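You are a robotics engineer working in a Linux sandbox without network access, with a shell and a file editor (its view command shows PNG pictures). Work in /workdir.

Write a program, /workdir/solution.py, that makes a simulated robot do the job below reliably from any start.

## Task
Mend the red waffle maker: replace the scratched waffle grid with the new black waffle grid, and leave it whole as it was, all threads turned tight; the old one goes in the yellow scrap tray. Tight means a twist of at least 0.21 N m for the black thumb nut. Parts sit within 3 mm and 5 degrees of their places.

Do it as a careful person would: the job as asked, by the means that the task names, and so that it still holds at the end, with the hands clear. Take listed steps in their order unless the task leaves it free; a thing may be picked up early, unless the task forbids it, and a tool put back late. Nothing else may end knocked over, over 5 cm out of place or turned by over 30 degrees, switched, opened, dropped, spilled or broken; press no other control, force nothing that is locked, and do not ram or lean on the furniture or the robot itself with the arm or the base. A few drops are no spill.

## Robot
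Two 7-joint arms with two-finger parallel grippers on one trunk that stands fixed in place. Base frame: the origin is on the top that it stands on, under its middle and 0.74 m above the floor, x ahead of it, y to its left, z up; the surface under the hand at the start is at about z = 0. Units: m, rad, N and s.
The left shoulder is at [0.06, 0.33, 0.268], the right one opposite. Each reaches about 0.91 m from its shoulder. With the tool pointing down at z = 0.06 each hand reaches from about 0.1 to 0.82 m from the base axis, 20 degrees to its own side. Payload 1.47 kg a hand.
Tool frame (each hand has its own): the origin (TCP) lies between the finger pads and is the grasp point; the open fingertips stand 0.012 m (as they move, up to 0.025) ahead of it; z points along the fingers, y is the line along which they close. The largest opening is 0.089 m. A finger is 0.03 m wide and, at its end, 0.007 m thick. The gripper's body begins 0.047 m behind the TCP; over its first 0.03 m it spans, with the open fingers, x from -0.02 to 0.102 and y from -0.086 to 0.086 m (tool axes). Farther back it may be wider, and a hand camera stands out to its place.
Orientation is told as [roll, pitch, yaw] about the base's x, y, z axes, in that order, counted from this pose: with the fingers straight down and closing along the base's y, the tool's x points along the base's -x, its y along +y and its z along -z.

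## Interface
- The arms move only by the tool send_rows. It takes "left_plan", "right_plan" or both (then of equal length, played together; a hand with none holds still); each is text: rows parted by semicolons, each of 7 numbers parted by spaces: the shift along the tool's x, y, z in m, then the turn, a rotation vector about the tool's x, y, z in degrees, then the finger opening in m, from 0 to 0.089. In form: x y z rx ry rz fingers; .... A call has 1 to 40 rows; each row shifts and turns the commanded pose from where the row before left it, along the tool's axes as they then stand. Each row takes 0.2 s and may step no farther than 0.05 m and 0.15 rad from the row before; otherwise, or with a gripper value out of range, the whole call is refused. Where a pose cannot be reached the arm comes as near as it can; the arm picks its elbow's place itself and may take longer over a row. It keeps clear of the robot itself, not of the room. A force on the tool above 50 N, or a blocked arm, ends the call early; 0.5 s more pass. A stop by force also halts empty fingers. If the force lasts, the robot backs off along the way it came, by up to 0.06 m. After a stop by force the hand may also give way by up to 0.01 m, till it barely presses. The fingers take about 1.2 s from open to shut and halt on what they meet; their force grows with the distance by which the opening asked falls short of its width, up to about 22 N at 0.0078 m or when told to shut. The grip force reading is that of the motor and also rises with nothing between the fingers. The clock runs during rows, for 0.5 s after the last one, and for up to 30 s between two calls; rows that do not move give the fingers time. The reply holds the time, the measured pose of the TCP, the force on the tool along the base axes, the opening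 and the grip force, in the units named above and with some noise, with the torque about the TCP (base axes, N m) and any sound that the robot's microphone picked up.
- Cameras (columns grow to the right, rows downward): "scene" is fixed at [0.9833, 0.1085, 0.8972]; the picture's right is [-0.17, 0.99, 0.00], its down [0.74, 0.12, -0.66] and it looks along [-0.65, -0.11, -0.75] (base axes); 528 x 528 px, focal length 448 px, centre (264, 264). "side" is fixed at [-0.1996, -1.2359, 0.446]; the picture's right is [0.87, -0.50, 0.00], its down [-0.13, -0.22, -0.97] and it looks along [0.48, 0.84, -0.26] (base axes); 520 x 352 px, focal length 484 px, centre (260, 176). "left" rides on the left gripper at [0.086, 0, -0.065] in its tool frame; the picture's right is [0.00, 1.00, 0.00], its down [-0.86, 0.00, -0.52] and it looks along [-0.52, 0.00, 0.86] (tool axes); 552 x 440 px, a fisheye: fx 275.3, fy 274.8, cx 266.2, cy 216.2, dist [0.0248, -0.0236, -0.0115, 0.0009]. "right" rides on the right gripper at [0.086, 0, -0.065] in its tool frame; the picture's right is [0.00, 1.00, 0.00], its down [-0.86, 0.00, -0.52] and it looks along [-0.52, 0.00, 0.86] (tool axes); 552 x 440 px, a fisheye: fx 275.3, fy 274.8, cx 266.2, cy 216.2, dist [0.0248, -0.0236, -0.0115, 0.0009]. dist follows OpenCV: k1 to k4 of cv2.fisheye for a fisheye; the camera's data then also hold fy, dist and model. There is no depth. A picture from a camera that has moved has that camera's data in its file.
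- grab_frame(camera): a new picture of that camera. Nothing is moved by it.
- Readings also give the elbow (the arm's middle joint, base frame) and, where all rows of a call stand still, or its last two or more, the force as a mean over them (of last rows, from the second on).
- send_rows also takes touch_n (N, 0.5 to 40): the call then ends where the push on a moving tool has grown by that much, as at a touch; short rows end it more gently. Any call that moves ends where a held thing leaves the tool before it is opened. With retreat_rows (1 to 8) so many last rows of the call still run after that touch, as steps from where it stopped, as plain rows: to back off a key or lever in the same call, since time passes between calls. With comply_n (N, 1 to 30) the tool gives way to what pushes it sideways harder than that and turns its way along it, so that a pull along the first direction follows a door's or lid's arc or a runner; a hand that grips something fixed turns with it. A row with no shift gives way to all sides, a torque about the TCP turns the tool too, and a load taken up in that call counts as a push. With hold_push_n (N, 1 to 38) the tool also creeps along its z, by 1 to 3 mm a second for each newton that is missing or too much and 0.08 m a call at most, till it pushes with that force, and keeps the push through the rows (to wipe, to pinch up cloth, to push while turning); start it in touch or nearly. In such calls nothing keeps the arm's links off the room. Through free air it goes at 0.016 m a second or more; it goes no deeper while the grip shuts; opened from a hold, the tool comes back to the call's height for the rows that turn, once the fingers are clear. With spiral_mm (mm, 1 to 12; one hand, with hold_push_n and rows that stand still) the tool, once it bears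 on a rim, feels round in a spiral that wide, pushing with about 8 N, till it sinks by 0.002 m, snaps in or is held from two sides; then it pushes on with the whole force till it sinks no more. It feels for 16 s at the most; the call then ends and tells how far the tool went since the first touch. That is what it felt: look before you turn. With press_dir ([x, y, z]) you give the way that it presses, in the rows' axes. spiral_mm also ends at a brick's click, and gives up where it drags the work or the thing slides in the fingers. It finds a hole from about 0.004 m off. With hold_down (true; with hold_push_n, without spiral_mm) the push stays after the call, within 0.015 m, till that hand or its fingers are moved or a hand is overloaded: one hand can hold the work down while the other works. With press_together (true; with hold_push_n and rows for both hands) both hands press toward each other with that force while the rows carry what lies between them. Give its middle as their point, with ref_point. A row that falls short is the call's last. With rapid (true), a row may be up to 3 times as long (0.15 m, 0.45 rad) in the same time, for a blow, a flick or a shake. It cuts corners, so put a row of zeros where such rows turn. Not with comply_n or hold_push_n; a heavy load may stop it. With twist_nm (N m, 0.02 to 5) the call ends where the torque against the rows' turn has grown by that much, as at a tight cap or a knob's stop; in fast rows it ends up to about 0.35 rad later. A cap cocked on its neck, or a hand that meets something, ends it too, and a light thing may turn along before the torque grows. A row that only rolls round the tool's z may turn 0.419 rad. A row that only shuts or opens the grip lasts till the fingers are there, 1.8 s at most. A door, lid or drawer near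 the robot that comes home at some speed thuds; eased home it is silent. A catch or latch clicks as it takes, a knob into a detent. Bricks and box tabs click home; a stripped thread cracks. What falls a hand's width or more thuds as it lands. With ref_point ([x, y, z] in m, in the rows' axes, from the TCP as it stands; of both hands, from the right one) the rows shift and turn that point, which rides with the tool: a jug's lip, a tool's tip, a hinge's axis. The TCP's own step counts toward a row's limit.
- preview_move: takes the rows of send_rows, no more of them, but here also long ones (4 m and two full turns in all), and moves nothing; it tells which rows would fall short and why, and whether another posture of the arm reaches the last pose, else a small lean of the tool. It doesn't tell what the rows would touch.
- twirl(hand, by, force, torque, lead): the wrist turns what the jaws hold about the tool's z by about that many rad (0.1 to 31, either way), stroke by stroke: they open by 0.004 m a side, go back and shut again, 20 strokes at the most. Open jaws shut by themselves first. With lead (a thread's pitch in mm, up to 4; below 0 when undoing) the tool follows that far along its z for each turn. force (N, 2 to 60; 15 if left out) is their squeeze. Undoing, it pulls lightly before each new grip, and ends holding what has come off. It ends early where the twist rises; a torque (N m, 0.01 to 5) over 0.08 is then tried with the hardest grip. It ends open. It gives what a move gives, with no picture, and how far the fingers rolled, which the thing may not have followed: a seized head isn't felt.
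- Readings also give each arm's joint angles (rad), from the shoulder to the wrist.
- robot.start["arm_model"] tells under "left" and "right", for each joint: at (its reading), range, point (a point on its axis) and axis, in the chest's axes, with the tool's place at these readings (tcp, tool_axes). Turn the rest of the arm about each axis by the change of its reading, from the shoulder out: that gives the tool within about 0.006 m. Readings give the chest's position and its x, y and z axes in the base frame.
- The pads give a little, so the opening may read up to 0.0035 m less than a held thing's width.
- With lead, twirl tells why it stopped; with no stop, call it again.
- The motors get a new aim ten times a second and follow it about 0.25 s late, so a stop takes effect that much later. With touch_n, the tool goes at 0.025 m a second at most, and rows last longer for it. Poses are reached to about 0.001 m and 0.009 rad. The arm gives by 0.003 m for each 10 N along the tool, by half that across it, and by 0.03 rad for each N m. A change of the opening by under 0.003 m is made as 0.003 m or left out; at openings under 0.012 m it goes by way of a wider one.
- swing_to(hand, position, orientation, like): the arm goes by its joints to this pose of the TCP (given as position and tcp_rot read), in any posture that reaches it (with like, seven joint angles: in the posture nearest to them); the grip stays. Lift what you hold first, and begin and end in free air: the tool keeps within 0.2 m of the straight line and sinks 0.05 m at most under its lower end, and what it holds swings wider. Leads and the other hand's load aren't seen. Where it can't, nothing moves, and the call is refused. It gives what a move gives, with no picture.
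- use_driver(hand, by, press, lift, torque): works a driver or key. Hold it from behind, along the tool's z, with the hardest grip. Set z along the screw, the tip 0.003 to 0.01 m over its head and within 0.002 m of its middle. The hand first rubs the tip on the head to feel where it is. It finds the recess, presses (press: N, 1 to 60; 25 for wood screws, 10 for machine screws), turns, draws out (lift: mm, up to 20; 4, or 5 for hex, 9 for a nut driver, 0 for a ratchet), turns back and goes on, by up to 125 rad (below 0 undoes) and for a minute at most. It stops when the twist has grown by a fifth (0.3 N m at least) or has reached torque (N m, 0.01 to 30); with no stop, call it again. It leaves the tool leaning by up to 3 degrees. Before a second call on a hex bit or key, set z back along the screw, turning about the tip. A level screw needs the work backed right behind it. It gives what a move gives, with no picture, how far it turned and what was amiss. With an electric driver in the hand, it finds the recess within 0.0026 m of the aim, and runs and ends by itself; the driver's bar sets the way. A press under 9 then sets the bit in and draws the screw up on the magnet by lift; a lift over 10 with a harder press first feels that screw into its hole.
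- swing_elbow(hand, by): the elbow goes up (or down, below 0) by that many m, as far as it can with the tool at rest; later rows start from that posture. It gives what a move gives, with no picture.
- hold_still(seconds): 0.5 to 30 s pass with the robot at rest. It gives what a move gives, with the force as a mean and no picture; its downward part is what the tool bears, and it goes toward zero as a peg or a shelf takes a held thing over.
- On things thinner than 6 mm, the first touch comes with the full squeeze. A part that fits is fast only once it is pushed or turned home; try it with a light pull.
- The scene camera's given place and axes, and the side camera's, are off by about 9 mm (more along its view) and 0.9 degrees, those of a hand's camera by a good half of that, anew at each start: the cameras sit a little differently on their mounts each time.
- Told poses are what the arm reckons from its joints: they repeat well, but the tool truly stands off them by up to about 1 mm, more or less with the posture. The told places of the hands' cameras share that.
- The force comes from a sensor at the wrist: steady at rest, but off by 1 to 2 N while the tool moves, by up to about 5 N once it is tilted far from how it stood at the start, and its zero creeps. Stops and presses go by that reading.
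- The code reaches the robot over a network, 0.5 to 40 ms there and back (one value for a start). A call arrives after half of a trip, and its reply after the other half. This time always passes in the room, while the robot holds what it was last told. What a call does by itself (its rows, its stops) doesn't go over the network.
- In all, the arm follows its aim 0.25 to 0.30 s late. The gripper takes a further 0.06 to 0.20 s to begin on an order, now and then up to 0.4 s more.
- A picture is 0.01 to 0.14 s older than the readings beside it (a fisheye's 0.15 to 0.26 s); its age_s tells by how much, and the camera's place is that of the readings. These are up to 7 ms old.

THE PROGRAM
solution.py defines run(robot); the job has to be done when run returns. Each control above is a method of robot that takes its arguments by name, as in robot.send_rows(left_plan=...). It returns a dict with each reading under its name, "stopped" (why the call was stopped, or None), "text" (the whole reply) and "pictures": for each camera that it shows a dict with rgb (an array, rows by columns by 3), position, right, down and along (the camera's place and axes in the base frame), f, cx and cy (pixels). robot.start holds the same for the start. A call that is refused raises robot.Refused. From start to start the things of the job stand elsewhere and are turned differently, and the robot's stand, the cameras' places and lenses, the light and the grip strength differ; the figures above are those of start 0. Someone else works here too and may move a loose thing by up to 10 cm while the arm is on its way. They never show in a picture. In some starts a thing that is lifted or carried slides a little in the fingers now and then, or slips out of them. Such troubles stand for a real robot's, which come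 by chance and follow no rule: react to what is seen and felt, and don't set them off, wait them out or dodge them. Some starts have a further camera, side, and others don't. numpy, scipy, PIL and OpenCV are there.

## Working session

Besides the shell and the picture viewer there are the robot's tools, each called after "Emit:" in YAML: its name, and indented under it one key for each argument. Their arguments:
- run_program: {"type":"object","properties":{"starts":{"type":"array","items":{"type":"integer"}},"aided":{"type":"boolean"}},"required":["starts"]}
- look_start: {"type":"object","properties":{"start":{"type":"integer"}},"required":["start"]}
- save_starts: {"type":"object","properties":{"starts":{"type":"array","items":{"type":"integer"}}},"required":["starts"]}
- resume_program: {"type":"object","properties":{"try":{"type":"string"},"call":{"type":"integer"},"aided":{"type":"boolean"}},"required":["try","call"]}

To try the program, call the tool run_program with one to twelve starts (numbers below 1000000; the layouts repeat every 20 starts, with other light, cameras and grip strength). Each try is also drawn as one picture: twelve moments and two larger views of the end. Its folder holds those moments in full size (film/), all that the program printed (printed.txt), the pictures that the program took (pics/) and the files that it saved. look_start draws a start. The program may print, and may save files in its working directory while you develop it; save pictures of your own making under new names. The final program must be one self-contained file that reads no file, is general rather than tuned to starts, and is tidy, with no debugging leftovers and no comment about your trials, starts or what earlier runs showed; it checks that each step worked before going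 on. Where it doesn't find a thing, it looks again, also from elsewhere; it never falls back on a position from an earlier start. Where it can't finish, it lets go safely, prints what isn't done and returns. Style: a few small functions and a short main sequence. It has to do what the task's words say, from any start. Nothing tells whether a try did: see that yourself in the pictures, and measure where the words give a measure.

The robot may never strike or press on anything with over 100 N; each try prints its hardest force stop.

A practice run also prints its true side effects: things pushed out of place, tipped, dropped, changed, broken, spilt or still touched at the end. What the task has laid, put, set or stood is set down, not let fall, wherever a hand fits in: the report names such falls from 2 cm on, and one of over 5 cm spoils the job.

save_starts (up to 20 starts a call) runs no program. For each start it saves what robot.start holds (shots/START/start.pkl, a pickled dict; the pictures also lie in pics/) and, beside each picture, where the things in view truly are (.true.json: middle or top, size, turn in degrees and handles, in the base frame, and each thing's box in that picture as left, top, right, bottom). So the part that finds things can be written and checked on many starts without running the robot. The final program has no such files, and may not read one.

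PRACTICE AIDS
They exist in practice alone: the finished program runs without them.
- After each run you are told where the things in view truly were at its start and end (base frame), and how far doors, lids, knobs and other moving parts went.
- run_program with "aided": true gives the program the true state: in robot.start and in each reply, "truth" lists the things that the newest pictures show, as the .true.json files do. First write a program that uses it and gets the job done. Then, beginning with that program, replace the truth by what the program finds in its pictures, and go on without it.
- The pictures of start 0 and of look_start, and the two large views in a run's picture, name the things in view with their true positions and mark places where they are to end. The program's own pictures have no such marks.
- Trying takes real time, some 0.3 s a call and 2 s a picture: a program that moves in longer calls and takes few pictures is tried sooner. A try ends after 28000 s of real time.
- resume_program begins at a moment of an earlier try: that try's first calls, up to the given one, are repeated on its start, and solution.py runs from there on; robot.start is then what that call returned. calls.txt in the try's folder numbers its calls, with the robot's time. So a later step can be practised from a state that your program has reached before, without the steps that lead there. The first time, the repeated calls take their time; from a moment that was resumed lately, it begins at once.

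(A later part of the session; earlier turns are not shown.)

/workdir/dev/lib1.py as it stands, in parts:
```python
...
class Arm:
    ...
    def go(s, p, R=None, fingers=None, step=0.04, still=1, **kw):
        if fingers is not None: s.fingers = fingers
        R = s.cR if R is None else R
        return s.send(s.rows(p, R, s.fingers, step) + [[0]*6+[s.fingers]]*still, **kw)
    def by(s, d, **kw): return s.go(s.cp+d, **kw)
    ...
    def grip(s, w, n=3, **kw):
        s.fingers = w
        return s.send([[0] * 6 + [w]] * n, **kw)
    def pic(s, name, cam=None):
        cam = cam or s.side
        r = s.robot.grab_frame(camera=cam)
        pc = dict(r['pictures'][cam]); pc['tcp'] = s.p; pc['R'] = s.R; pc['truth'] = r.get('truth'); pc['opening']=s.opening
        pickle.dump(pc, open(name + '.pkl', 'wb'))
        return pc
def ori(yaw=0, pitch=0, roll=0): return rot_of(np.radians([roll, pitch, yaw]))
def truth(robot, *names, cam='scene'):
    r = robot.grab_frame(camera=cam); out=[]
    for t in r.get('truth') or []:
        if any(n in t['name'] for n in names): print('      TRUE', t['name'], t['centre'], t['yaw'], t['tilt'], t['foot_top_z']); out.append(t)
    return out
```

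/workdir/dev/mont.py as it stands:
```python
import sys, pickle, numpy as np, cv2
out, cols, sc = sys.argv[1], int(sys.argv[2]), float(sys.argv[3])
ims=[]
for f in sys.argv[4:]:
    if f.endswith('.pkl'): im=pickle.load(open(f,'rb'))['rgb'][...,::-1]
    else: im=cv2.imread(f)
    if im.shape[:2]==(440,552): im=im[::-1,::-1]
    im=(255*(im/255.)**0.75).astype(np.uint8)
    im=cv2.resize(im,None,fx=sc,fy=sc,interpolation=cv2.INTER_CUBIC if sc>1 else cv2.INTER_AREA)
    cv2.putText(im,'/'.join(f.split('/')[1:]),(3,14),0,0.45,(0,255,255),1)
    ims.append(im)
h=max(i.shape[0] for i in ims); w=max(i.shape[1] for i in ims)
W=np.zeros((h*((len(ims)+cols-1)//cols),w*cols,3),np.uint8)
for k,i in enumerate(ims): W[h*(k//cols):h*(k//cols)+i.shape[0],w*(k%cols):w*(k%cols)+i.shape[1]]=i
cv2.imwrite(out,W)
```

```bash
cd /workdir; D=$(ls -d runs/*/ | tail -1); cat $D/printed.txt | cut -c1-600 | head -48
```

```text
dict_keys(['stopped', 'text', 'taken', 'truth', 'pictures'])
right t=2.6 [ 0.33   -0.4     0.2997] e [-0.   0.  -0.3] [0. 0. 0.] F [ 0.1  0.  -0.2] T [0.   0.03 0.  ] op 0.0889 0.1 q [ 0.95 -1.09 -0.71  2.38 -0.62  1.7  -2.67] None 
left t=4.6 [0.3653 0.1104 0.1499] e [ 0.3  0.4 -0.1] [ 0.   -0.11  0.11] F [ 0.2 -0.1 -0.3] T [0.01 0.03 0.01] op 0.0446 0.1 q [ 1.68 -0.39 -1.03  2.48 -0.43  0.92 -2.18] None 
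left t=5.6 [0.3651 0.1098 0.1118] e [ 0.1 -0.2 -0.7] [ 0.   -0.11  0.11] F [-0.1  0.  -0.1] T [ 0.01 -0.01  0.  ] op 0.0446 0.2 q [ 1.75 -0.28 -1.13  2.53 -0.37  0.76 -2.23] None 
left t=72.1 [0.3654 0.1106 0.1162] e [0.4 0.6 3.7] [ -0.57   0.23 -70.07] F [ 0.  -0.2 -0.2] T [0.02 0.   0.  ] op 0.0421 0.0 q [ 0.41 -0.13  0.21  2.53  0.05  0.74  2.5 ] None twirl{'by': -31, 'force': 20, 'lead': -1.25}
   >> ['fingers rolled: -17.628', 'strokes: 6']
      TRUE black thumb nut [0.365, 0.11, 0.088] -161.0 0 [0.074, 0.102]
      TRUE black thumb nut [0.365, -0.11, 0.085] -90.0 0 [0.071, 0.099]
dict_keys(['stopped', 'text', 'clock', 'left_position', 'left_tcp_rot', 'left_ft_force', 'left_mean force', 'left_wrist_torque', 'left_opening', 'left_finger_force', 'left_joint angles', 'left_elbow', 'right_position', 'right_tcp_rot', 'right_ft_force', 'right_mean force', 'right_wrist_torque', 'right_opening', 'right_finger_force', 'right_joint angles', 'right_elbow', 'chest position', 'chest axes', 'fingers rolled', 'strokes', 'truth', 'pictures'])
left t=134.2 [0.3654 0.1108 0.1187] e [0.  0.2 2.5] [ -0.17  -0.4  -59.99] F [ 0.3  0.1 -0.2] T [-0.02  0.05  0.  ] op 0.0421 0.1 q [ 0.21 -0.16  0.41  2.54  0.1   0.74  2.64] None twirl{'by': -31, 'force': 20, 'lead': -1.25}
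   >> ['fingers rolled: -12.741', 'strokes: 5']
      TRUE black thumb nut [0.365, 0.11, 0.091] -152.0 0 [0.077, 0.105]
      TRUE black thumb nut [0.365, -0.11, 0.085] -90.0 0 [0.071, 0.099]
dict_keys(['stopped', 'text', 'clock', 'left_position', 'left_tcp_rot', 'left_ft_force', 'left_mean force', 'left_wrist_torque', 'left_opening', 'left_finger_force', 'left_joint angles', 'left_elbow', 'right_position', 'right_tcp_rot', 'right_ft_force', 'right_mean force', 'right_wrist_torque', 'right_opening', 'right_finger_force', 'right_joint angles', 'right_elbow', 'chest position', 'chest axes', 'fingers rolled', 'strokes', 'truth', 'pictures'])
left t=179.0 [0.3651 0.1109 0.1254] e [-0.3  0.1  6.7] [  0.23  -0.52 -60.39] F [-0.2 -0.2 -0.5] T [ 0.04 -0.03  0.  ] op 0.0281 22.5 q [ 0.14 -0.18  0.48  2.54  0.12  0.76  2.62] it has come off its thread and is still held twirl{'by': -31, 'force': 20, 'lead': -1.25}
   >> ['fingers rolled: -9.425', 'strokes: 4', 'stopped: it has come off its thread and is still held']
      TRUE black thumb nut [0.365, 0.11, 0.098] 27.0 0 [0.084, 0.112]
      TRUE black thumb nut [0.365, -0.11, 0.085] -90.0 0 [0.071, 0.099]
dict_keys(['stopped', 'text', 'clock', 'left_position', 'left_tcp_rot', 'left_ft_force', 'left_wrist_torque', 'left_opening', 'left_finger_force', 'left_joint angles', 'left_elbow', 'right_position', 'right_tcp_rot', 'right_ft_force', 'right_wrist_torque', 'right_opening', 'right_finger_force', 'right_joint angles', 'right_elbow', 'chest position', 'chest axes', 'fingers rolled', 'strokes', 'truth', 'pictures'])
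left t=180.8 [0.3642 0.1103 0.1553] e [-0.9 -0.6 -0.1] [  0.23  -0.52 -60.39] F [ 0.1 -0.3 -0.7] T [0.04 0.01 0.01] op 0.0281 21.6 q [ 0.14 -0.25  0.47  2.5   0.15  0.86  2.6 ] None 
      TRUE black thumb nut [0.364, 0.11, 0.127] 27.0 0 [0.113, 0.142]
      TRUE black thumb nut [0.365, -0.11, 0.085] -90.0 0 [0.071, 0.099]
left t=184.3 [0.3644 0.1106 0.1556] e [-0.7 -0.3  0.2] [-0.4  -0.69  0.23] F [ 0.  -0.1 -0.3] T [0.03 0.   0.  ] op 0.0281 22.2 q [ 0.72 -0.23 -0.09  2.51 -0.03  0.85 -2.49] None 
left t=185.7 [0.2797 0.1098 0.1294] e [-0.3 -0.2 -0.6] [-0.11 -0.11  0.  ] F [ 0.4 -0.2 -0.7] T [0.04 0.06 0.  ] op 0.0281 21.8 q [ 0.78 -0.4   0.01  2.74  0.    0.8  -2.36] None 
left t=188.3 [0.2796 0.1098 0.0986] e [-0.4 -0.2 18.6] [ 0.   -0.11  0.  ] F [-0.3 -0.1  0.1] T [ 0.03 -0.01  0.  ] op 0.0281 21.8 q [ 0.78 -0.31  0.01  2.78  0.    0.68 -2.35] stopped in row 10 (left hand): the force on the tool changed by as much as was asked; the commanded pose now lies on the row's line, as far along as the tool got {'touch_n': 2}
   >> ["stopped in row 10 (left hand): the force on the tool changed by as much as was asked; the commanded pose now lies on the row's line, as far along as the tool got"]
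      TRUE black thumb nut [0.279, 0.109, 0.071] 87.0 0 [0.057, 0.085]
      TRUE black thumb nut [0.365, -0.11, 0.085] -90.0 0 [0.071, 0.099]
left t=189.7 [0.2797 0.1097 0.0986] e [ 0.1 -0.1  0. ] [-0.11 -0.11  0.  ] F [-0.2 -0.1 -0.3] T [ 0.02 -0.02  0.  ] op 0.0281 22.3 q [ 0.78 -0.31  0.01  2.78  0.    0.68 -2.35] None 
left t=191.5 [0.2798 0.1097 0.0985] e [ 0.2 -0.1 -0.1] [-0.11 -0.11  0.  ] F [-0.2  0.  -0.2] T [ 0.   -0.03  0.  ] op 0.05 0.0 q [ 0.78 -0.31  0.01  2.78  0.    0.68 -2.35] None 
      TRUE black thumb nut [0.28, 0.109, 0.071] 87.0 0 [0.057, 0.085]
      TRUE black thumb nut [0.365, -0.11, 0.085] -90.0 0 [0.071, 0.099]
left t=192.5 [0.2794 0.1101 0.1297] e [-0.6  0.1 -0.3] [-0.11 -0.23 -0.  ] F [ 0.3  0.  -0.4] T [0.   0.03 0.  ] op 0.0889 0.2 q [ 0.78 -0.4   0.    2.74  0.    0.8  -2.35] None 
left t=194.0 [0.3656 0.1102 0.1248] e [ 0.6  0.2 -0.2] [ 0.   -0.11  0.11] F [ 0.   0.1 -0.3] T [-0.02  0.    0.01] op 0.0889 0.0 q [ 0.72 -0.15 -0.09  2.53 -0.02  0.76 -2.5 ] None 
left t=195.6 [0.365  0.1097 0.1048] e [ 0.  -0.3 -0.2] [ -0.23 -24.92   0.29] F [0.3 0.1 0. ] T [0.   0.03 0.01] op 0.0889 0.0 q [ 0.48 -0.24  0.18  2.79 -0.76  0.32 -1.78] None 
left t=197.2 [0.3649 0.1095 0.2001] e [-0.1 -0.5  0.1] [-0.29 -0.17 -0.11] F [ 0.   0.  -0.5] T [ 0.   -0.01  0.  ] op 0.0889 0.0 q [ 0.75 -0.29 -0.12  2.42 -0.04  1.   -2.48] None 
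left t=198.8 [ 0.3647 -0.0005  0.2   ] e [-0.3 -0.5 -0. ] [-0.06 -0.11 -0.  ] F [ 0.1  0.  -0.3] T [0.01 0.02 0.  ] op 0.0889 0.1 q [ 0.83 -0.04 -0.    2.17 -0.    1.01 -2.31] None 
left t=201.8 [0.3288 0.4005 0.2997] e [-1.2  0.5 -0.3] [-0.17 -0.11  0.  ] F [ 0.5 -0.4 -0.2] T [0.05 0.06 0.  ] op 0.0889 0.0 q [ 0.63 -0.9  -0.58  2.41 -0.44  1.55 -2.89] None 
right t=204.3 [ 0.3649 -0.1102  0.1489] e [-0.1 -0.2 -1.1] [-0.11  0.    0.  ] F [-0.5  0.1  0. ] T [-0.03 -0.07  0.01] op 0.0446 0.0 q [ 1.51 -0.31 -0.87  2.49 -0.31  0.88 -2.27] None 
right t=205.3 [ 0.3656 -0.1108  0.112 ] e [ 0.6 -0.8 -0.5] [ 0.    0.   -0.11] F [-0.2  0.3  0.6] T [-0.05 -0.03  0.01] op 0.0446 0.1 q [ 1.55 -0.2  -0.93  2.54 -0.24  0.74 -2.33] None 
right t=280.5 [ 0.3649 -0.1096  0.1156] e [-0.1  0.4  3.1] [-0.97 -0.29 49.68] F [ 0.1 -0.1  0.2] T [0.01 0.   0.  ] op 0.0421 0.0 q [ 1.74 -0.3  -1.11  2.53 -0.41  0.78 -3.07] None twirl{'by': -31, 'force': 20, 'lead': -1.25}
   >> ['fingers rolled: -16.581', 'strokes: 6']
      TRUE black thumb nut [0.28, 0.109, 0.071] 87.0 0 [0.057, 0.085]
      TRUE black thumb nut [0.365, -0.11, 0.088] 140.0 0 [0.074, 0.102]
dict_keys(['stopped', 'text', 'clock', 'left_position', 'left_tcp_rot', 'left_ft_force', 'left_mean force', 'left_wrist_torque', 'left_opening', 'left_finger_force', 'left_joint angles', 'left_elbow', 'right_position', 'right_tcp_rot', 'right_ft_force', 'right_mean force', 'right_wrist_torque', 'right_opening', 'right_finger_force', 'right_joint angles', 'right_elbow', 'chest position', 'chest axes', 'fingers rolled', 'strokes', 'truth', 'pictures'])
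right t=343.5 [ 0.3645 -0.11    0.1177] e [-0.4 -0.4  2.1] [-1.2   0.23 61.02] F [0.1 0.1 0.2] T [-0.02  0.01  0.  ] op 0.0421 0.1 q [ 1.95 -0.51 -1.3   2.5  -0.67  0.9  -3.06] None twirl{'by': -31, 'force': 20, 'lead': -1.25}
   >> ['fingers rolled: -12.741', 'strokes: 5']
      TRUE black thumb nut [0.28, 0.109, 0.071] 87.0 0 [0.057, 0.085]
```

```bash
cd /workdir; D=runs/004_start0; sed -n 49,56p $D/printed.txt | cut -c1-250;  python3 dev/mont.py tmp/a.png 3 1.2 $D/h2left.pkl $D/h4left.pkl $D/s1left.pkl $D/s2left.pkl $D/s2right.pkl $D/s3right.pkl
```

```text
      TRUE black thumb nut [0.365, -0.11, 0.091] 150.0 0 [0.077, 0.105]
dict_keys(['stopped', 'text', 'clock', 'left_position', 'left_tcp_rot', 'left_ft_force', 'left_mean force', 'left_wrist_torque', 'left_opening', 'left_finger_force', 'left_joint angles', 'left_elbow', 'right_position', 'right_tcp_rot', 'right_ft_forc
right t=389.4 [ 0.3646 -0.1102  0.1242] e [ 0.1 -0.2  6.5] [-0.8   0.   51.11] F [-0.1  0.4  0.4] T [-0.06 -0.02  0.01] op 0.0281 22.3 q [ 1.84 -0.41 -1.2   2.51 -0.53  0.86 -3.  ] it has come off its thread and is still held twirl{'by': -31, 'force'
   >> ['fingers rolled: -9.25', 'strokes: 4', 'stopped: it has come off its thread and is still held']
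      TRUE black thumb nut [0.28, 0.109, 0.071] 87.0 0 [0.057, 0.085]
      TRUE black thumb nut [0.365, -0.11, 0.098] -42.0 1 [0.084, 0.112]
dict_keys(['stopped', 'text', 'clock', 'left_position', 'left_tcp_rot', 'left_ft_force', 'left_wrist_torque', 'left_opening', 'left_finger_force', 'left_joint angles', 'left_elbow', 'right_position', 'right_tcp_rot', 'right_ft_force', 'right_wrist_to
right t=391.2 [ 0.3644 -0.11    0.1543] e [-0.2  0.2  0.1] [-0.8   0.   51.11] F [0.2 0.4 0.3] T [-0.07  0.02  0.  ] op 0.0281 21.7 q [ 1.82 -0.52 -1.13  2.46 -0.58  1.   -2.95] None 
```

View /workdir/tmp/a.png

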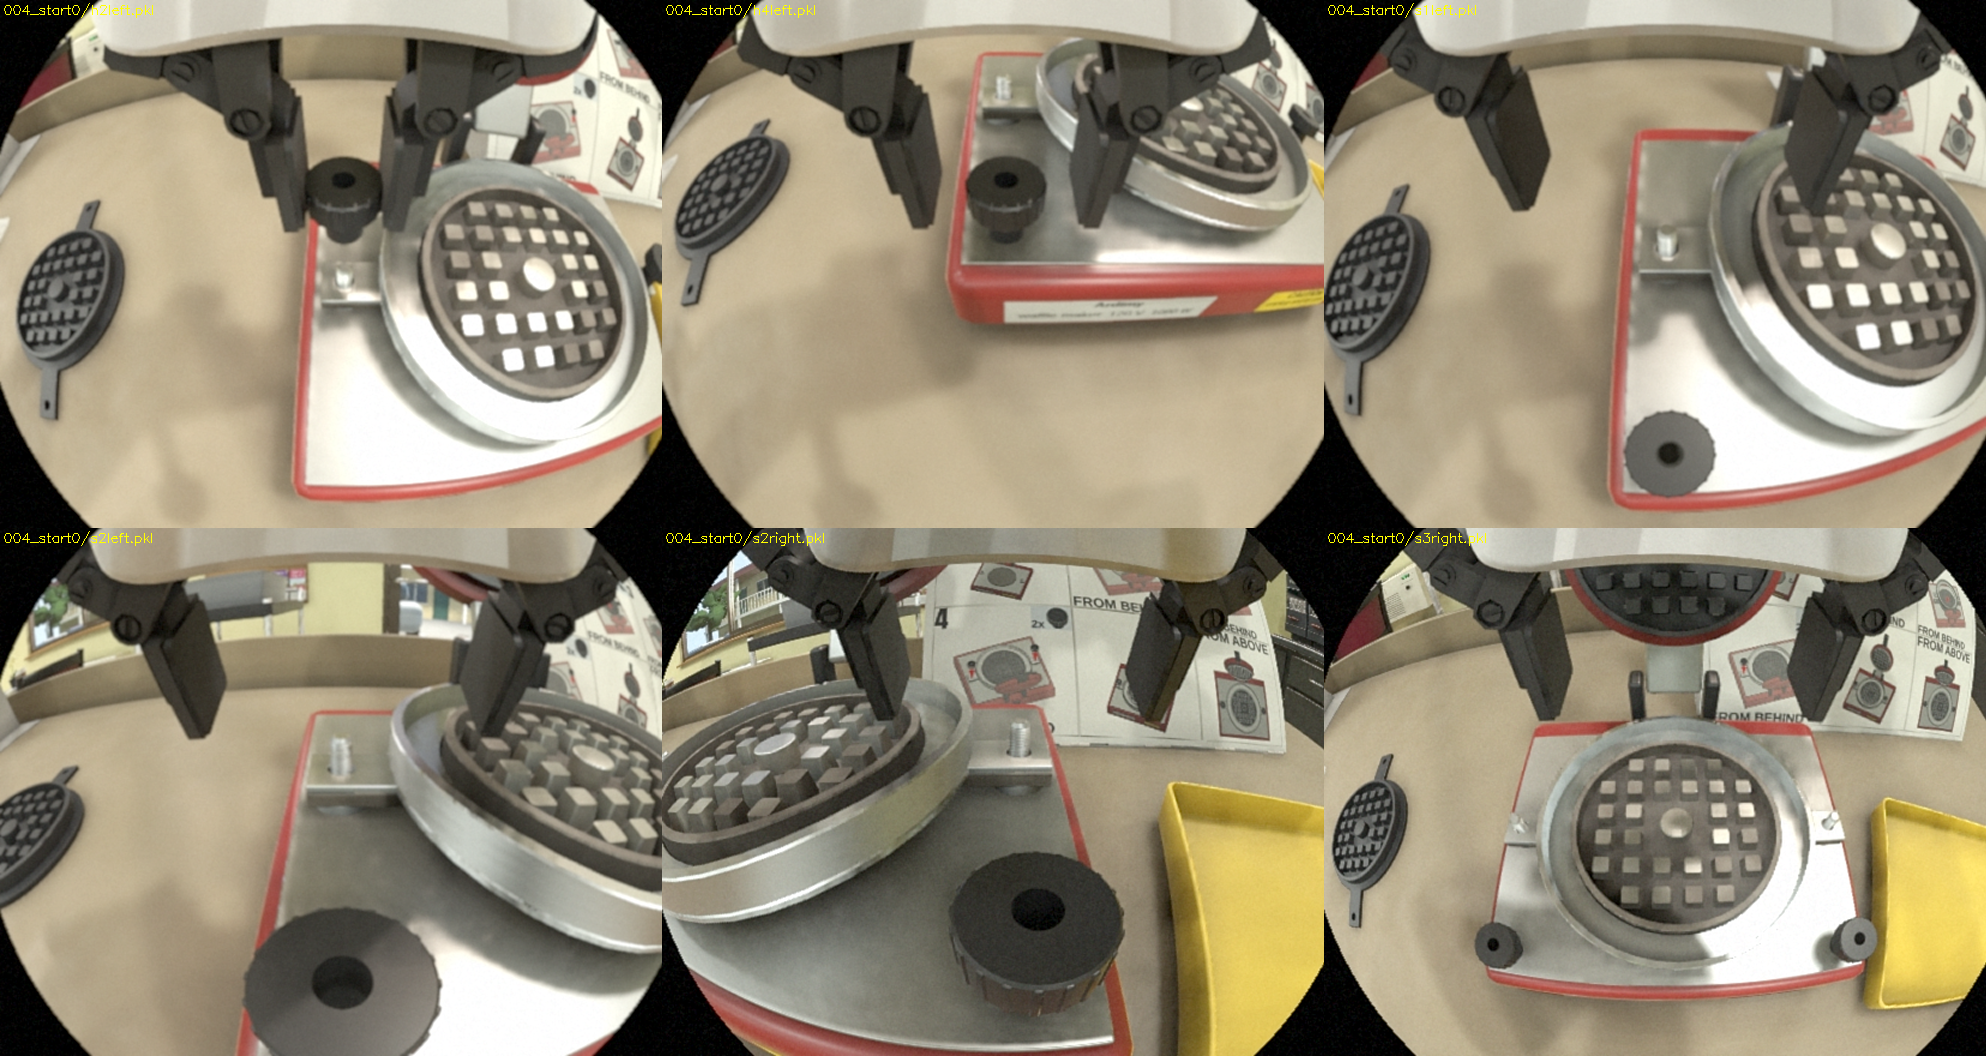

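```bash
cd /workdir; cat > dev/e4.py <<'E'
def run(robot):
    L, R = Arm(robot, 'left'), Arm(robot, 'right')
    A=L
    c=np.array([0.365,0,0])
    for yaw in (35,):
        u=np.array([-np.sin(np.radians(yaw)),np.cos(np.radians(yaw)),0])
        g=c+0.0905*u
        A.go(g+[0,0,0.15], ori(yaw), 0.014)
        A.go(g+[0,0,0.118]); A.pic('r0')
        A.go(g+[0,0,0.090], step=0.003, touch_n=3); A.pic('r1')
        A.by([0,0,0.0015])
        A.grip(0,5); A.pic('r2'); truth(robot,'ring')
        g0=A.cp.copy()
        A.by([0,0,0.005], step=0.002, still=3); truth(robot,'ring')
        A.by([0,0,0.01], step=0.002, still=3, touch_n=8); truth(robot,'ring')
        A.by([0,0,0.025], step=0.003, still=3, touch_n=8); truth(robot,'ring'); A.pic('r3'); A.pic('r3s','side')
        A.grip(0,20); truth(robot,'ring')
        A.go(g0, step=0.002, touch_n=4); truth(robot,'ring'); A.pic('r4')
        A.grip(0,5)
        A.by([0,0,0.05], step=0.003, still=3); truth(robot,'ring')
        A.by([0.2,0.28,0], step=0.02, still=3); truth(robot,'ring')
        A.by([0,0,-0.125], step=0.004, touch_n=4); truth(robot,'ring'); A.pic('r5')
        A.grip(0.014); truth(robot,'ring')
        A.by([0,0,0.15]); A.go([0.565,0.28,0.16],ori(0),0.089); A.pic('r6')
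        A.go([0.33, 0.4, 0.3], ori(0))
    A=R
    A.go(c+[0,0,0.2], ori(0)); A.pic('o0')
    A.go(c+[0,0,0.12], ori(0), 0.027); A.pic('o1')
    A.go(c+[0,0,0.085], step=0.003, touch_n=3); A.pic('o2')
    A.by([0,0,0.0015])
    A.grip(0,5); A.pic('o3'); truth(robot,'scr')
    A.by([0,0,0.005], step=0.002, still=3); truth(robot,'scratched')
    A.by([0,0,0.035], step=0.003, still=3, touch_n=8); truth(robot,'scratched'); A.pic('o4')
E
sed -i "s/truth(robot,'scr')/truth(robot,'scratched')/" dev/e4.py
cat dev/lib1.py dev/e4.py > solution.py
```

```text
(no output)
```

Emit:
resume_program:
  try: "004_start0"
  call: 62
  aided: true

```text
start 0: the program ran to its end; ended at 477 s after 51 calls; force stops 0; side effects: wm old is still touched; picture: runs/005_start0/film.png
truly, at the start (base frame, m): black waffle grid middle [0.381, 0.38, 0.009], turned -170.0 degrees; batter drip ring middle [0.365, 0.0, 0.077], turned -90.0 degrees; black thumb nut middle [0.365, 0.11, 0.085], turned -90.0 degrees; black thumb nut middle [0.365, -0.11, 0.085], turned -90.0 degrees; scratched waffle grid middle [0.365, 0.0, 0.071], turned -90.0 degrees; scrap top [0.282, -0.316, 0.004], turned -105.0 degrees; red waffle maker lid middle [0.52, 0.0, 0.206], turned to 112.0 degrees (shut 0.0, open 112.0); waffle maker leaflet middle [0.617, -0.237, 0.133], turned -88.0 degrees; red waffle maker middle [0.37, 0.0, 0.055], turned -90.0 degrees; yellow scrap tray middle [0.282, -0.316, 0.015], turned -105.0 degrees
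truly, at the end (base frame, m): black waffle grid middle [0.381, 0.38, 0.009], turned -170.0 degrees; batter drip ring middle [0.565, 0.279, 0.009], turned -91.0 degrees; black thumb nut middle [0.28, 0.109, 0.071], turned 87.0 degrees; black thumb nut middle [0.28, -0.11, 0.071], turned -93.0 degrees; scratched waffle grid middle [0.364, 0.0, 0.111], turned -90.0 degrees; scrap top [0.282, -0.316, 0.004], turned -105.0 degrees; red waffle maker middle [0.37, 0.0, 0.055], turned -90.0 degrees; red waffle maker lid middle [0.52, 0.0, 0.206], turned to 112.0 degrees (shut 0.0, open 112.0); waffle maker leaflet middle [0.617, -0.237, 0.133], turned -88.0 degrees; yellow scrap tray middle [0.282, -0.316, 0.015], turned -105.0 degrees; strawberry pan middle [0.295, 0.631, 0.03], turned -90.0 degrees; topping lid middle [0.44, 0.631, 0.013], turned -90.0 degrees; topping lid middle [0.44, 0.723, 0.013], turned -90.0 degrees
truly, parts that move: red waffle maker lid turns from 0 (shut) to 112 (open) degrees: 112 at the start, 112 to 112 on the way, 112 at the end
48  2.3   0.31  0.55 -2.81] None 
      TRUE batter drip ring [0.565, 0.279, 0.009] -91.0 0 [0.0, 0.017]
left t=455.0 [0.5135 0.3531 0.1792] e [ 0.   0.5 -0.5] [-0.52 -0.23 35.01] F [ 0.2 -0.3 -0.6] T [0.05 0.01 0.01] op 0.014 0.1 q [ 0.49 -0.   -0.55  2.19  0.    0.94 -2.59] None 
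left t=456.8 [0.5655 0.2802 0.1597] e [ 0.5  0.2 -0.3] [0.11 0.4  0.11] F [ 0.2 -0.8 -0.7] T [0.11 0.02 0.02] op 0.0889 0.1 q [ 0.18  0.2  -0.09  1.99  0.02  0.95 -3.06] None 
left t=461.2 [0.3301 0.4008 0.3005] e [0.1 0.8 0.5] [0.11 0.29 0.23] F [ 0.2 -0.3 -0.2] T [0.06 0.02 0.01] op 0.0889 0.0 q [-1.96  1.26  2.4   2.34 -0.74  1.87 -2.49] None 
right t=464.3 [0.3645 0.0002 0.1987] e [-0.5  0.2 -1.3] [-0.17 -0.23 -0.11] F [0.2 0.1 0.6] T [0.   0.01 0.  ] op 0.0889 0.1 q [ 1.83 -0.06 -0.99  2.17 -0.07  1.01 -2.26] None 
right t=465.5 [ 0.3648 -0.0001  0.1185] e [-0.2 -0.1 -1.5] [-0.29  0.    0.11] F [0.1 0.3 0.7] T [-0.04  0.    0.  ] op 0.0266 0.1 q [ 1.77  0.15 -0.95  2.27  0.17  0.79 -2.44] None 
right t=468.3 [0.3646 0.0001 0.0947] e [-0.4  0.1  9.7] [-0.17  0.    0.23] F [-0.3  0.6  1.1] T [-0.06 -0.01  0.01] op 0.0266 0.0 q [ 1.75  0.23 -0.94  2.29  0.28  0.74 -2.52] stopped in row 11 (right hand): the force on the tool changed by as much as was asked; the commanded pose now lies on the row's line, as far along as the tool got {'touch_n': 3}
   >> ["stopped in row 11 (right hand): the force on the tool changed by as much as was asked; the commanded pose now lies on the row's line, as far along as the tool got"]
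right t=469.3 [0.3646 0.0001 0.096 ] e [ 0.   0.  -0.2] [-0.29  0.    0.11] F [-0.1  0.3  0.5] T [-0.05 -0.02  0.  ] op 0.0266 0.0 q [ 1.76  0.23 -0.94  2.29  0.27  0.74 -2.52] None 
right t=471.6 [ 0.3646 -0.      0.096 ] e [ 0.  -0.1 -0.2] [-0.29  0.    0.11] F [-0.7 -0.2  0.9] T [-0.07  0.02 -0.08] op 0.022 21.9 q [ 1.76  0.23 -0.94  2.29  0.27  0.74 -2.52] None 
      TRUE scratched waffle grid [0.365, 0.0, 0.071] -90.0 0 [0.062, 0.08]
right t=473.5 [0.3645 0.0003 0.1003] e [-0.1  0.2 -0.9] [-0.29  0.    0.11] F [-0.2  0.1 -3.5] T [-0.01 -0.03  0.01] op 0.0216 22.3 q [ 1.76  0.22 -0.94  2.28  0.25  0.75 -2.5 ] None 
      TRUE scratched waffle grid [0.365, 0.0, 0.075] -90.0 0 [0.066, 0.084]
right t=477.1 [ 0.364  -0.0001  0.136 ] e [-0.6 -0.2 -0.2] [-0.29  0.    0.11] F [-0.1 -0.1 -3.9] T [ 0.01 -0.02  0.  ] op 0.0216 21.7 q [ 1.8   0.1  -0.98  2.26  0.11  0.84 -2.4 ] None {'touch_n': 8}
      TRUE scratched waffle grid [0.364, 0.0, 0.111] -90.0 0 [0.102, 0.12]
```

```bash
cd /workdir; D=$(ls -d runs/*/ | tail -1); echo $D; grep -v '>>' $D/printed.txt | cut -c1-230 | head -70
```

```text
runs/005_start0/
left t=412.6 [0.3119 0.074  0.1494] e [-1.2 -0.1 -0.6] [ 0.   -0.11 34.78] F [ 0.4 -0.3 -0.1] T [0.04 0.06 0.02] op 0.014 0.0 q [ 0.85 -0.26 -0.06  2.56 -0.02  0.85 -1.72] None 
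left t=413.6 [0.3125 0.0745 0.1178] e [-0.6  0.4 -0.2] [-0.11 -0.11 34.78] F [ 0.2 -0.2 -0.1] T [0.03 0.03 0.01] op 0.014 0.0 q [ 0.85 -0.2  -0.06  2.6  -0.02  0.74 -1.73] None 
left t=416.1 [0.313  0.0746 0.0965] e [-0.1  0.5  6.5] [-0.17  0.   34.78] F [-0.6 -0.9  0.6] T [ 0.08 -0.02  0.01] op 0.014 0.1 q [ 0.84 -0.14 -0.06  2.62 -0.01  0.66 -1.74] stopped in row 10 (left hand): the force on the tool ch
left t=417.1 [0.312  0.0745 0.0971] e [-1.  -0.1 -0.9] [-0.11 -0.11 34.78] F [ 0.2 -0.7 -0.2] T [0.11 0.03 0.02] op 0.014 0.1 q [ 0.85 -0.14 -0.05  2.62 -0.01  0.66 -1.73] None 
left t=419.1 [0.3123 0.074  0.0972] e [-0.7 -0.6 -0.8] [-0.17 -0.11 34.89] F [ 1.  -2.8 -0.2] T [0.03 0.03 0.04] op 0.0043 21.2 q [ 0.85 -0.14 -0.05  2.62 -0.01  0.66 -1.73] None 
      TRUE batter drip ring [0.364, 0.001, 0.077] -90.0 0 [0.068, 0.085]
left t=420.9 [0.3123 0.0737 0.102 ] e [-0.7 -0.9 -1. ] [ 0.    0.   34.89] F [ 2.1 -5.2 -2.5] T [0.1  0.1  0.05] op 0.0047 20.6 q [ 0.85 -0.15 -0.05  2.61 -0.01  0.68 -1.73] None 
      TRUE batter drip ring [0.364, 0.001, 0.079] -90.0 1 [0.067, 0.091]
left t=423.1 [0.3126 0.0729 0.1124] e [-0.4 -1.7 -0.6] [ 0.11 -0.11 35.01] F [ 2.8 -7.9 -4.1] T [0.13 0.11 0.07] op 0.005 21.5 q [ 0.84 -0.18 -0.05  2.6  -0.02  0.72 -1.72] None {'touch_n': 8}
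      TRUE batter drip ring [0.364, 0.0, 0.085] -90.0 4 [0.065, 0.105]
left t=425.2 [0.3128 0.0713 0.1262] e [ -0.2  -3.3 -11.8] [ 0.29 -0.23 35.18] F [ 0.1 -0.3 -2.5] T [0.21 0.13 0.01] op 0.005 20.8 q [ 0.84 -0.2  -0.04  2.57 -0.02  0.78 -1.72] stopped in row 8 (left hand): the force on the tool ch
      TRUE batter drip ring [0.365, -0.001, 0.098] -90.0 5 [0.078, 0.119]
left t=429.9 [0.3133 0.0706 0.1279] e [ 0.5 -0.7  1.7] [ 0.11 -0.11 35.01] F [ 0.3 -0.4 -2.3] T [0.18 0.12 0.02] op 0.0047 20.8 q [ 0.84 -0.2  -0.04  2.57 -0.02  0.77 -1.72] None 
      TRUE batter drip ring [0.365, -0.002, 0.103] -90.0 2 [0.089, 0.118]
left t=433.7 [0.3128 0.0737 0.1002] e [-0.2 -0.9  2.2] [-0.11 -0.11 35.01] F [ 0.  -0.5 -1.5] T [0.06 0.05 0.01] op 0.0043 20.3 q [ 0.84 -0.15 -0.05  2.62 -0.01  0.67 -1.73] None {'touch_n': 4}
      TRUE batter drip ring [0.365, 0.001, 0.078] -90.0 1 [0.068, 0.088]
left t=435.3 [0.3128 0.0738 0.1002] e [-0.2 -0.8  2.2] [-0.11 -0.11 35.01] F [-0.2 -0.4 -1.5] T [0.1  0.04 0.  ] op 0.0043 21.0 q [ 0.84 -0.15 -0.05  2.62 -0.01  0.67 -1.73] None 
left t=439.9 [0.3125 0.0743 0.1493] e [-0.5 -0.3  1.3] [ 0.   -0.11 35.01] F [ 0.1 -0.5 -2.2] T [0.21 0.1  0.01] op 0.0047 21.2 q [ 0.84 -0.26 -0.04  2.55 -0.02  0.85 -1.72] None 
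      TRUE batter drip ring [0.364, 0.001, 0.125] -90.0 2 [0.11, 0.139]
left t=444.7 [0.5128 0.3528 0.1475] e [-0.2 -1.8 -0.5] [-0.29 -0.17 35.01] F [ 0.4 -0.3 -2.1] T [0.18 0.15 0.01] op 0.0047 20.2 q [ 0.48  0.05 -0.53  2.23  0.04  0.86 -2.61] None 
      TRUE batter drip ring [0.565, 0.279, 0.124] -91.0 2 [0.11, 0.138]
left t=451.8 [0.5135 0.3526 0.0297] e [ 0.5 -2.   6.7] [-0.52 -0.23 35.01] F [-0.1 -0.4 -1.6] T [0.13 0.03 0.01] op 0.0043 20.4 q [ 0.44  0.34 -0.48  2.31  0.31  0.55 -2.8 ] stopped in row 33 (left hand): the force on the tool cha
      TRUE batter drip ring [0.565, 0.279, 0.009] -91.0 0 [0.0, 0.018]
left t=453.4 [0.5136 0.3526 0.0294] e [ 0.1  0.  -0.3] [-0.52 -0.23 35.01] F [ 0.1 -0.3 -0.4] T [0.05 0.   0.02] op 0.014 0.0 q [ 0.44  0.34 -0.48  2.3   0.31  0.55 -2.81] None 
      TRUE batter drip ring [0.565, 0.279, 0.009] -91.0 0 [0.0, 0.017]
left t=455.0 [0.5135 0.3531 0.1792] e [ 0.   0.5 -0.5] [-0.52 -0.23 35.01] F [ 0.2 -0.3 -0.6] T [0.05 0.01 0.01] op 0.014 0.1 q [ 0.49 -0.   -0.55  2.19  0.    0.94 -2.59] None 
left t=456.8 [0.5655 0.2802 0.1597] e [ 0.5  0.2 -0.3] [0.11 0.4  0.11] F [ 0.2 -0.8 -0.7] T [0.11 0.02 0.02] op 0.0889 0.1 q [ 0.18  0.2  -0.09  1.99  0.02  0.95 -3.06] None 
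left t=461.2 [0.3301 0.4008 0.3005] e [0.1 0.8 0.5] [0.11 0.29 0.23] F [ 0.2 -0.3 -0.2] T [0.06 0.02 0.01] op 0.0889 0.0 q [-1.96  1.26  2.4   2.34 -0.74  1.87 -2.49] None 
right t=464.3 [0.3645 0.0002 0.1987] e [-0.5  0.2 -1.3] [-0.17 -0.23 -0.11] F [0.2 0.1 0.6] T [0.   0.01 0.  ] op 0.0889 0.1 q [ 1.83 -0.06 -0.99  2.17 -0.07  1.01 -2.26] None 
right t=465.5 [ 0.3648 -0.0001  0.1185] e [-0.2 -0.1 -1.5] [-0.29  0.    0.11] F [0.1 0.3 0.7] T [-0.04  0.    0.  ] op 0.0266 0.1 q [ 1.77  0.15 -0.95  2.27  0.17  0.79 -2.44] None 
right t=468.3 [0.3646 0.0001 0.0947] e [-0.4  0.1  9.7] [-0.17  0.    0.23] F [-0.3  0.6  1.1] T [-0.06 -0.01  0.01] op 0.0266 0.0 q [ 1.75  0.23 -0.94  2.29  0.28  0.74 -2.52] stopped in row 11 (right hand): the force on the tool
right t=469.3 [0.3646 0.0001 0.096 ] e [ 0.   0.  -0.2] [-0.29  0.    0.11] F [-0.1  0.3  0.5] T [-0.05 -0.02  0.  ] op 0.0266 0.0 q [ 1.76  0.23 -0.94  2.29  0.27  0.74 -2.52] None 
right t=471.6 [ 0.3646 -0.      0.096 ] e [ 0.  -0.1 -0.2] [-0.29  0.    0.11] F [-0.7 -0.2  0.9] T [-0.07  0.02 -0.08] op 0.022 21.9 q [ 1.76  0.23 -0.94  2.29  0.27  0.74 -2.52] None 
      TRUE scratched waffle grid [0.365, 0.0, 0.071] -90.0 0 [0.062, 0.08]
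right t=473.5 [0.3645 0.0003 0.1003] e [-0.1  0.2 -0.9] [-0.29  0.    0.11] F [-0.2  0.1 -3.5] T [-0.01 -0.03  0.01] op 0.0216 22.3 q [ 1.76  0.22 -0.94  2.28  0.25  0.75 -2.5 ] None 
      TRUE scratched waffle grid [0.365, 0.0, 0.075] -90.0 0 [0.066, 0.084]
right t=477.1 [ 0.364  -0.0001  0.136 ] e [-0.6 -0.2 -0.2] [-0.29  0.    0.11] F [-0.1 -0.1 -3.9] T [ 0.01 -0.02  0.  ] op 0.0216 21.7 q [ 1.8   0.1  -0.98  2.26  0.11  0.84 -2.4 ] None {'touch_n': 8}
      TRUE scratched waffle grid [0.364, 0.0, 0.111] -90.0 0 [0.102, 0.12]
```

```bash
cd /workdir; tail -2 runs/005_start0/calls.txt; cat > dev/e5.py <<'E'
def run(robot):
    L, R = Arm(robot, 'left'), Arm(robot, 'right')
    c=np.array([0.3646,0,0])
    A=R
    for dx,dy,dyaw in ((0,0,0),(1,0,0),(0,1.5,0),(2,0,0),(0,0,1)):
        print('OFFSET',dx,dy,dyaw)
        o=np.array([dx,dy,0])/1000
        A.go(c+o+[0,0,0.123], ori(dyaw+0.1), step=0.005, still=2)
        r=A.go(c+o+[0,0,0.092], step=0.002, touch_n=4); truth(robot,'scratched'); A.pic('i%g_%g_%g'%(dx,dy,dyaw))
        if A.p[2]>0.1:
            A.grip(0,3,hold_push_n=8,spiral_mm=4); truth(robot,'scratched')
        A.go([A.cp[0],A.cp[1],0.125], step=0.004); truth(robot,'scratched')
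    A.go(c+[0,0,0.14],ori(0))
    A.go([0.282,-0.316,0.14],ori(-15), step=0.02); A.pic('t0')
    A.go([0.282,-0.316,0.055]); A.go([0.282,-0.316,0.03], step=0.003, touch_n=5); truth(robot,'scratched')
    A.grip(0.027); A.by([0,0,0.16]); A.grip(0.089); A.pic('t1')
    A.go(c+[0,0,0.2],ori(0)); A.pic('b0')
    A.go(c+[0.02,0,0.14],ori(0)); A.pic('b1')
    A.go(c+[0.0,-0.11,0.125],ori(0)); A.pic('b2')
    A.go([0.365, -0.11, 0.105], ori(0,-25)); A.pic('b3')
    A.go([0.365, -0.11, 0.2], ori(0))
    A.go([0.33, -0.4, 0.3], ori(0))
    A=L
    A.go([0.381,0.38,0.06],ori(100),0.027)
    A.go([0.381,0.38,0.02], step=0.003, touch_n=3); A.by([0,0,0.0015]); A.grip(0,5); A.pic('n0')
    A.by([0,0,0.11], step=0.01); truth(robot,'black waffle'); A.pic('n1')
    A.go(c+[0,0,0.145],ori(0),step=0.02); truth(robot,'black waffle'); A.pic('n2')
    A.go(c+[0,0,0.123], ori(0), step=0.005, still=2); A.pic('n3')
    r=A.go(c+[0,0,0.092], step=0.002, touch_n=4); truth(robot,'black waffle'); A.pic('n4')
E
cat dev/lib1.py dev/e5.py > solution.py
```

```text
112 477.1 s grab_frame
113 477.1 s grab_frame
```

Emit:
resume_program:
  try: "005_start0"
  call: 113
  aided: true

```text
start 0: the program ran to its end; ended at 576 s after 70 calls; force stops 0; side effects: wm grid is still touched; picture: runs/006_start0/film.png
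truly, at the start (base frame, m): black waffle grid middle [0.381, 0.38, 0.009], turned -170.0 degrees; batter drip ring middle [0.365, 0.0, 0.077], turned -90.0 degrees; black thumb nut middle [0.365, 0.11, 0.085], turned -90.0 degrees; black thumb nut middle [0.365, -0.11, 0.085], turned -90.0 degrees; scratched waffle grid middle [0.365, 0.0, 0.071], turned -90.0 degrees; scrap top [0.282, -0.316, 0.004], turned -105.0 degrees; red waffle maker lid middle [0.52, 0.0, 0.206], turned to 112.0 degrees (shut 0.0, open 112.0); waffle maker leaflet middle [0.617, -0.237, 0.133], turned -88.0 degrees; red waffle maker middle [0.37, 0.0, 0.055], turned -90.0 degrees; yellow scrap tray middle [0.282, -0.316, 0.015], turned -105.0 degrees
truly, at the end (base frame, m): black waffle grid middle [0.366, 0.0, 0.09], turned 90.0 degrees; batter drip ring middle [0.565, 0.279, 0.009], turned -91.0 degrees; black thumb nut middle [0.28, 0.109, 0.071], turned 87.0 degrees; black thumb nut middle [0.28, -0.11, 0.071], turned -93.0 degrees; scratched waffle grid middle [0.282, -0.316, 0.013], turned -106.0 degrees; scrap top [0.282, -0.316, 0.004], turned -105.0 degrees; red waffle maker middle [0.37, 0.0, 0.055], turned -90.0 degrees; red waffle maker lid middle [0.52, 0.0, 0.206], turned to 112.0 degrees (shut 0.0, open 112.0); yellow scrap tray middle [0.282, -0.316, 0.015], turned -105.0 degrees; waffle maker leaflet middle [0.617, -0.237, 0.133], turned -88.0 degrees
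truly, parts that move: red waffle maker lid turns from 0 (shut) to 112 (open) degrees: 112 at the start, 112 to 112 on the way, 112 at the end
  0.3001] e [-0.7  0.2  0.1] [0.11 0.11 0.  ] F [0.  0.1 0.5] T [-0.01  0.    0.  ] op 0.0889 0.1 q [ 0.87 -1.03 -0.69  2.38 -0.58  1.66 -2.72] None 
left t=557.7 [0.3802 0.38   0.0596] e [-0.8  0.  -0.4] [ 0.11 -0.29 99.92] F [-0.4 -0.7 -0.4] T [ 0.11 -0.07  0.01] op 0.0266 0.2 q [-1.94  0.77  1.69  2.67 -1.05  0.93 -0.79] None 
left t=560.5 [0.3807 0.3797 0.0327] e [-0.3 -0.3 12.7] [ 0.11 -0.17 99.81] F [ 0.1 -0.9  0.3] T [ 0.12 -0.01  0.01] op 0.0266 0.1 q [-1.84  0.74  1.54  2.67 -1.13  0.84 -0.75] stopped in row 12 (left hand): the force on the tool changed by as much as was asked; the commanded pose now lies on the row's line, as far along as the tool got {'touch_n': 3}
   >> ["stopped in row 12 (left hand): the force on the tool changed by as much as was asked; the commanded pose now lies on the row's line, as far along as the tool got"]
left t=561.5 [0.3805 0.3801 0.0336] e [-0.2  0.4 -0.6] [ 0.11 -0.17 99.81] F [-0.2 -0.6 -0.3] T [ 0.1  -0.05  0.01] op 0.0266 0.0 q [-1.85  0.74  1.55  2.67 -1.13  0.85 -0.75] None 
left t=563.6 [0.3808 0.3797 0.0343] e [0.1 0.  0.1] [ 0.11  0.29 99.81] F [-0.1 -0.8  1.7] T [ 0.06  0.07 -0.05] op 0.0216 22.5 q [-1.86  0.75  1.55  2.67 -1.12  0.85 -0.76] None 
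left t=566.6 [0.38   0.3803 0.144 ] e [-0.7  0.6 -0.2] [ 0.11  0.29 99.81] F [-0.2 -0.5 -4.8] T [ 0.07 -0.05  0.  ] op 0.0216 22.1 q [-2.09  0.9   2.02  2.61 -0.85  1.19 -0.87] None 
      TRUE black waffle grid [0.38, 0.381, 0.119] -170.0 0 [0.109, 0.128]
left t=571.5 [0.3655 0.0001 0.1463] e [0.9 0.1 1.3] [-0.4  -0.23  0.29] F [-0.4 -0.6 -4.4] T [ 0.09 -0.06  0.01] op 0.0216 22.0 q [-0.62  0.67  1.59  2.2  -0.78  1.09 -1.74] None 
      TRUE black waffle grid [0.366, 0.0, 0.121] 91.0 1 [0.11, 0.132]
left t=573.5 [0.3657 0.0002 0.1244] e [1.1 0.2 1.4] [-0.29 -0.17  0.4 ] F [-0.2 -0.3 -4.5] T [ 0.05 -0.04  0.01] op 0.0216 21.9 q [-0.57  0.68  1.52  2.22 -0.81  1.04 -1.72] None 
left t=575.5 [0.3653 0.0003 0.115 ] e [ 0.7  0.3 23. ] [-0.29 -0.17  0.4 ] F [-0.4 -0.4 -4.6] T [ 0.07 -0.07  0.01] op 0.0216 21.9 q [-0.56  0.68  1.49  2.23 -0.83  1.03 -1.72] stopped in row 7 (left hand): the force on the tool changed by as much as was asked; the commanded pose now lies on the row's line, as far along as the tool got {'touch_n': 4}
   >> ["stopped in row 7 (left hand): the force on the tool changed by as much as was asked; the commanded pose now lies on the row's line, as far along as the tool got"]
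      TRUE black waffle grid [0.366, 0.0, 0.09] 90.0 2 [0.076, 0.104]
```

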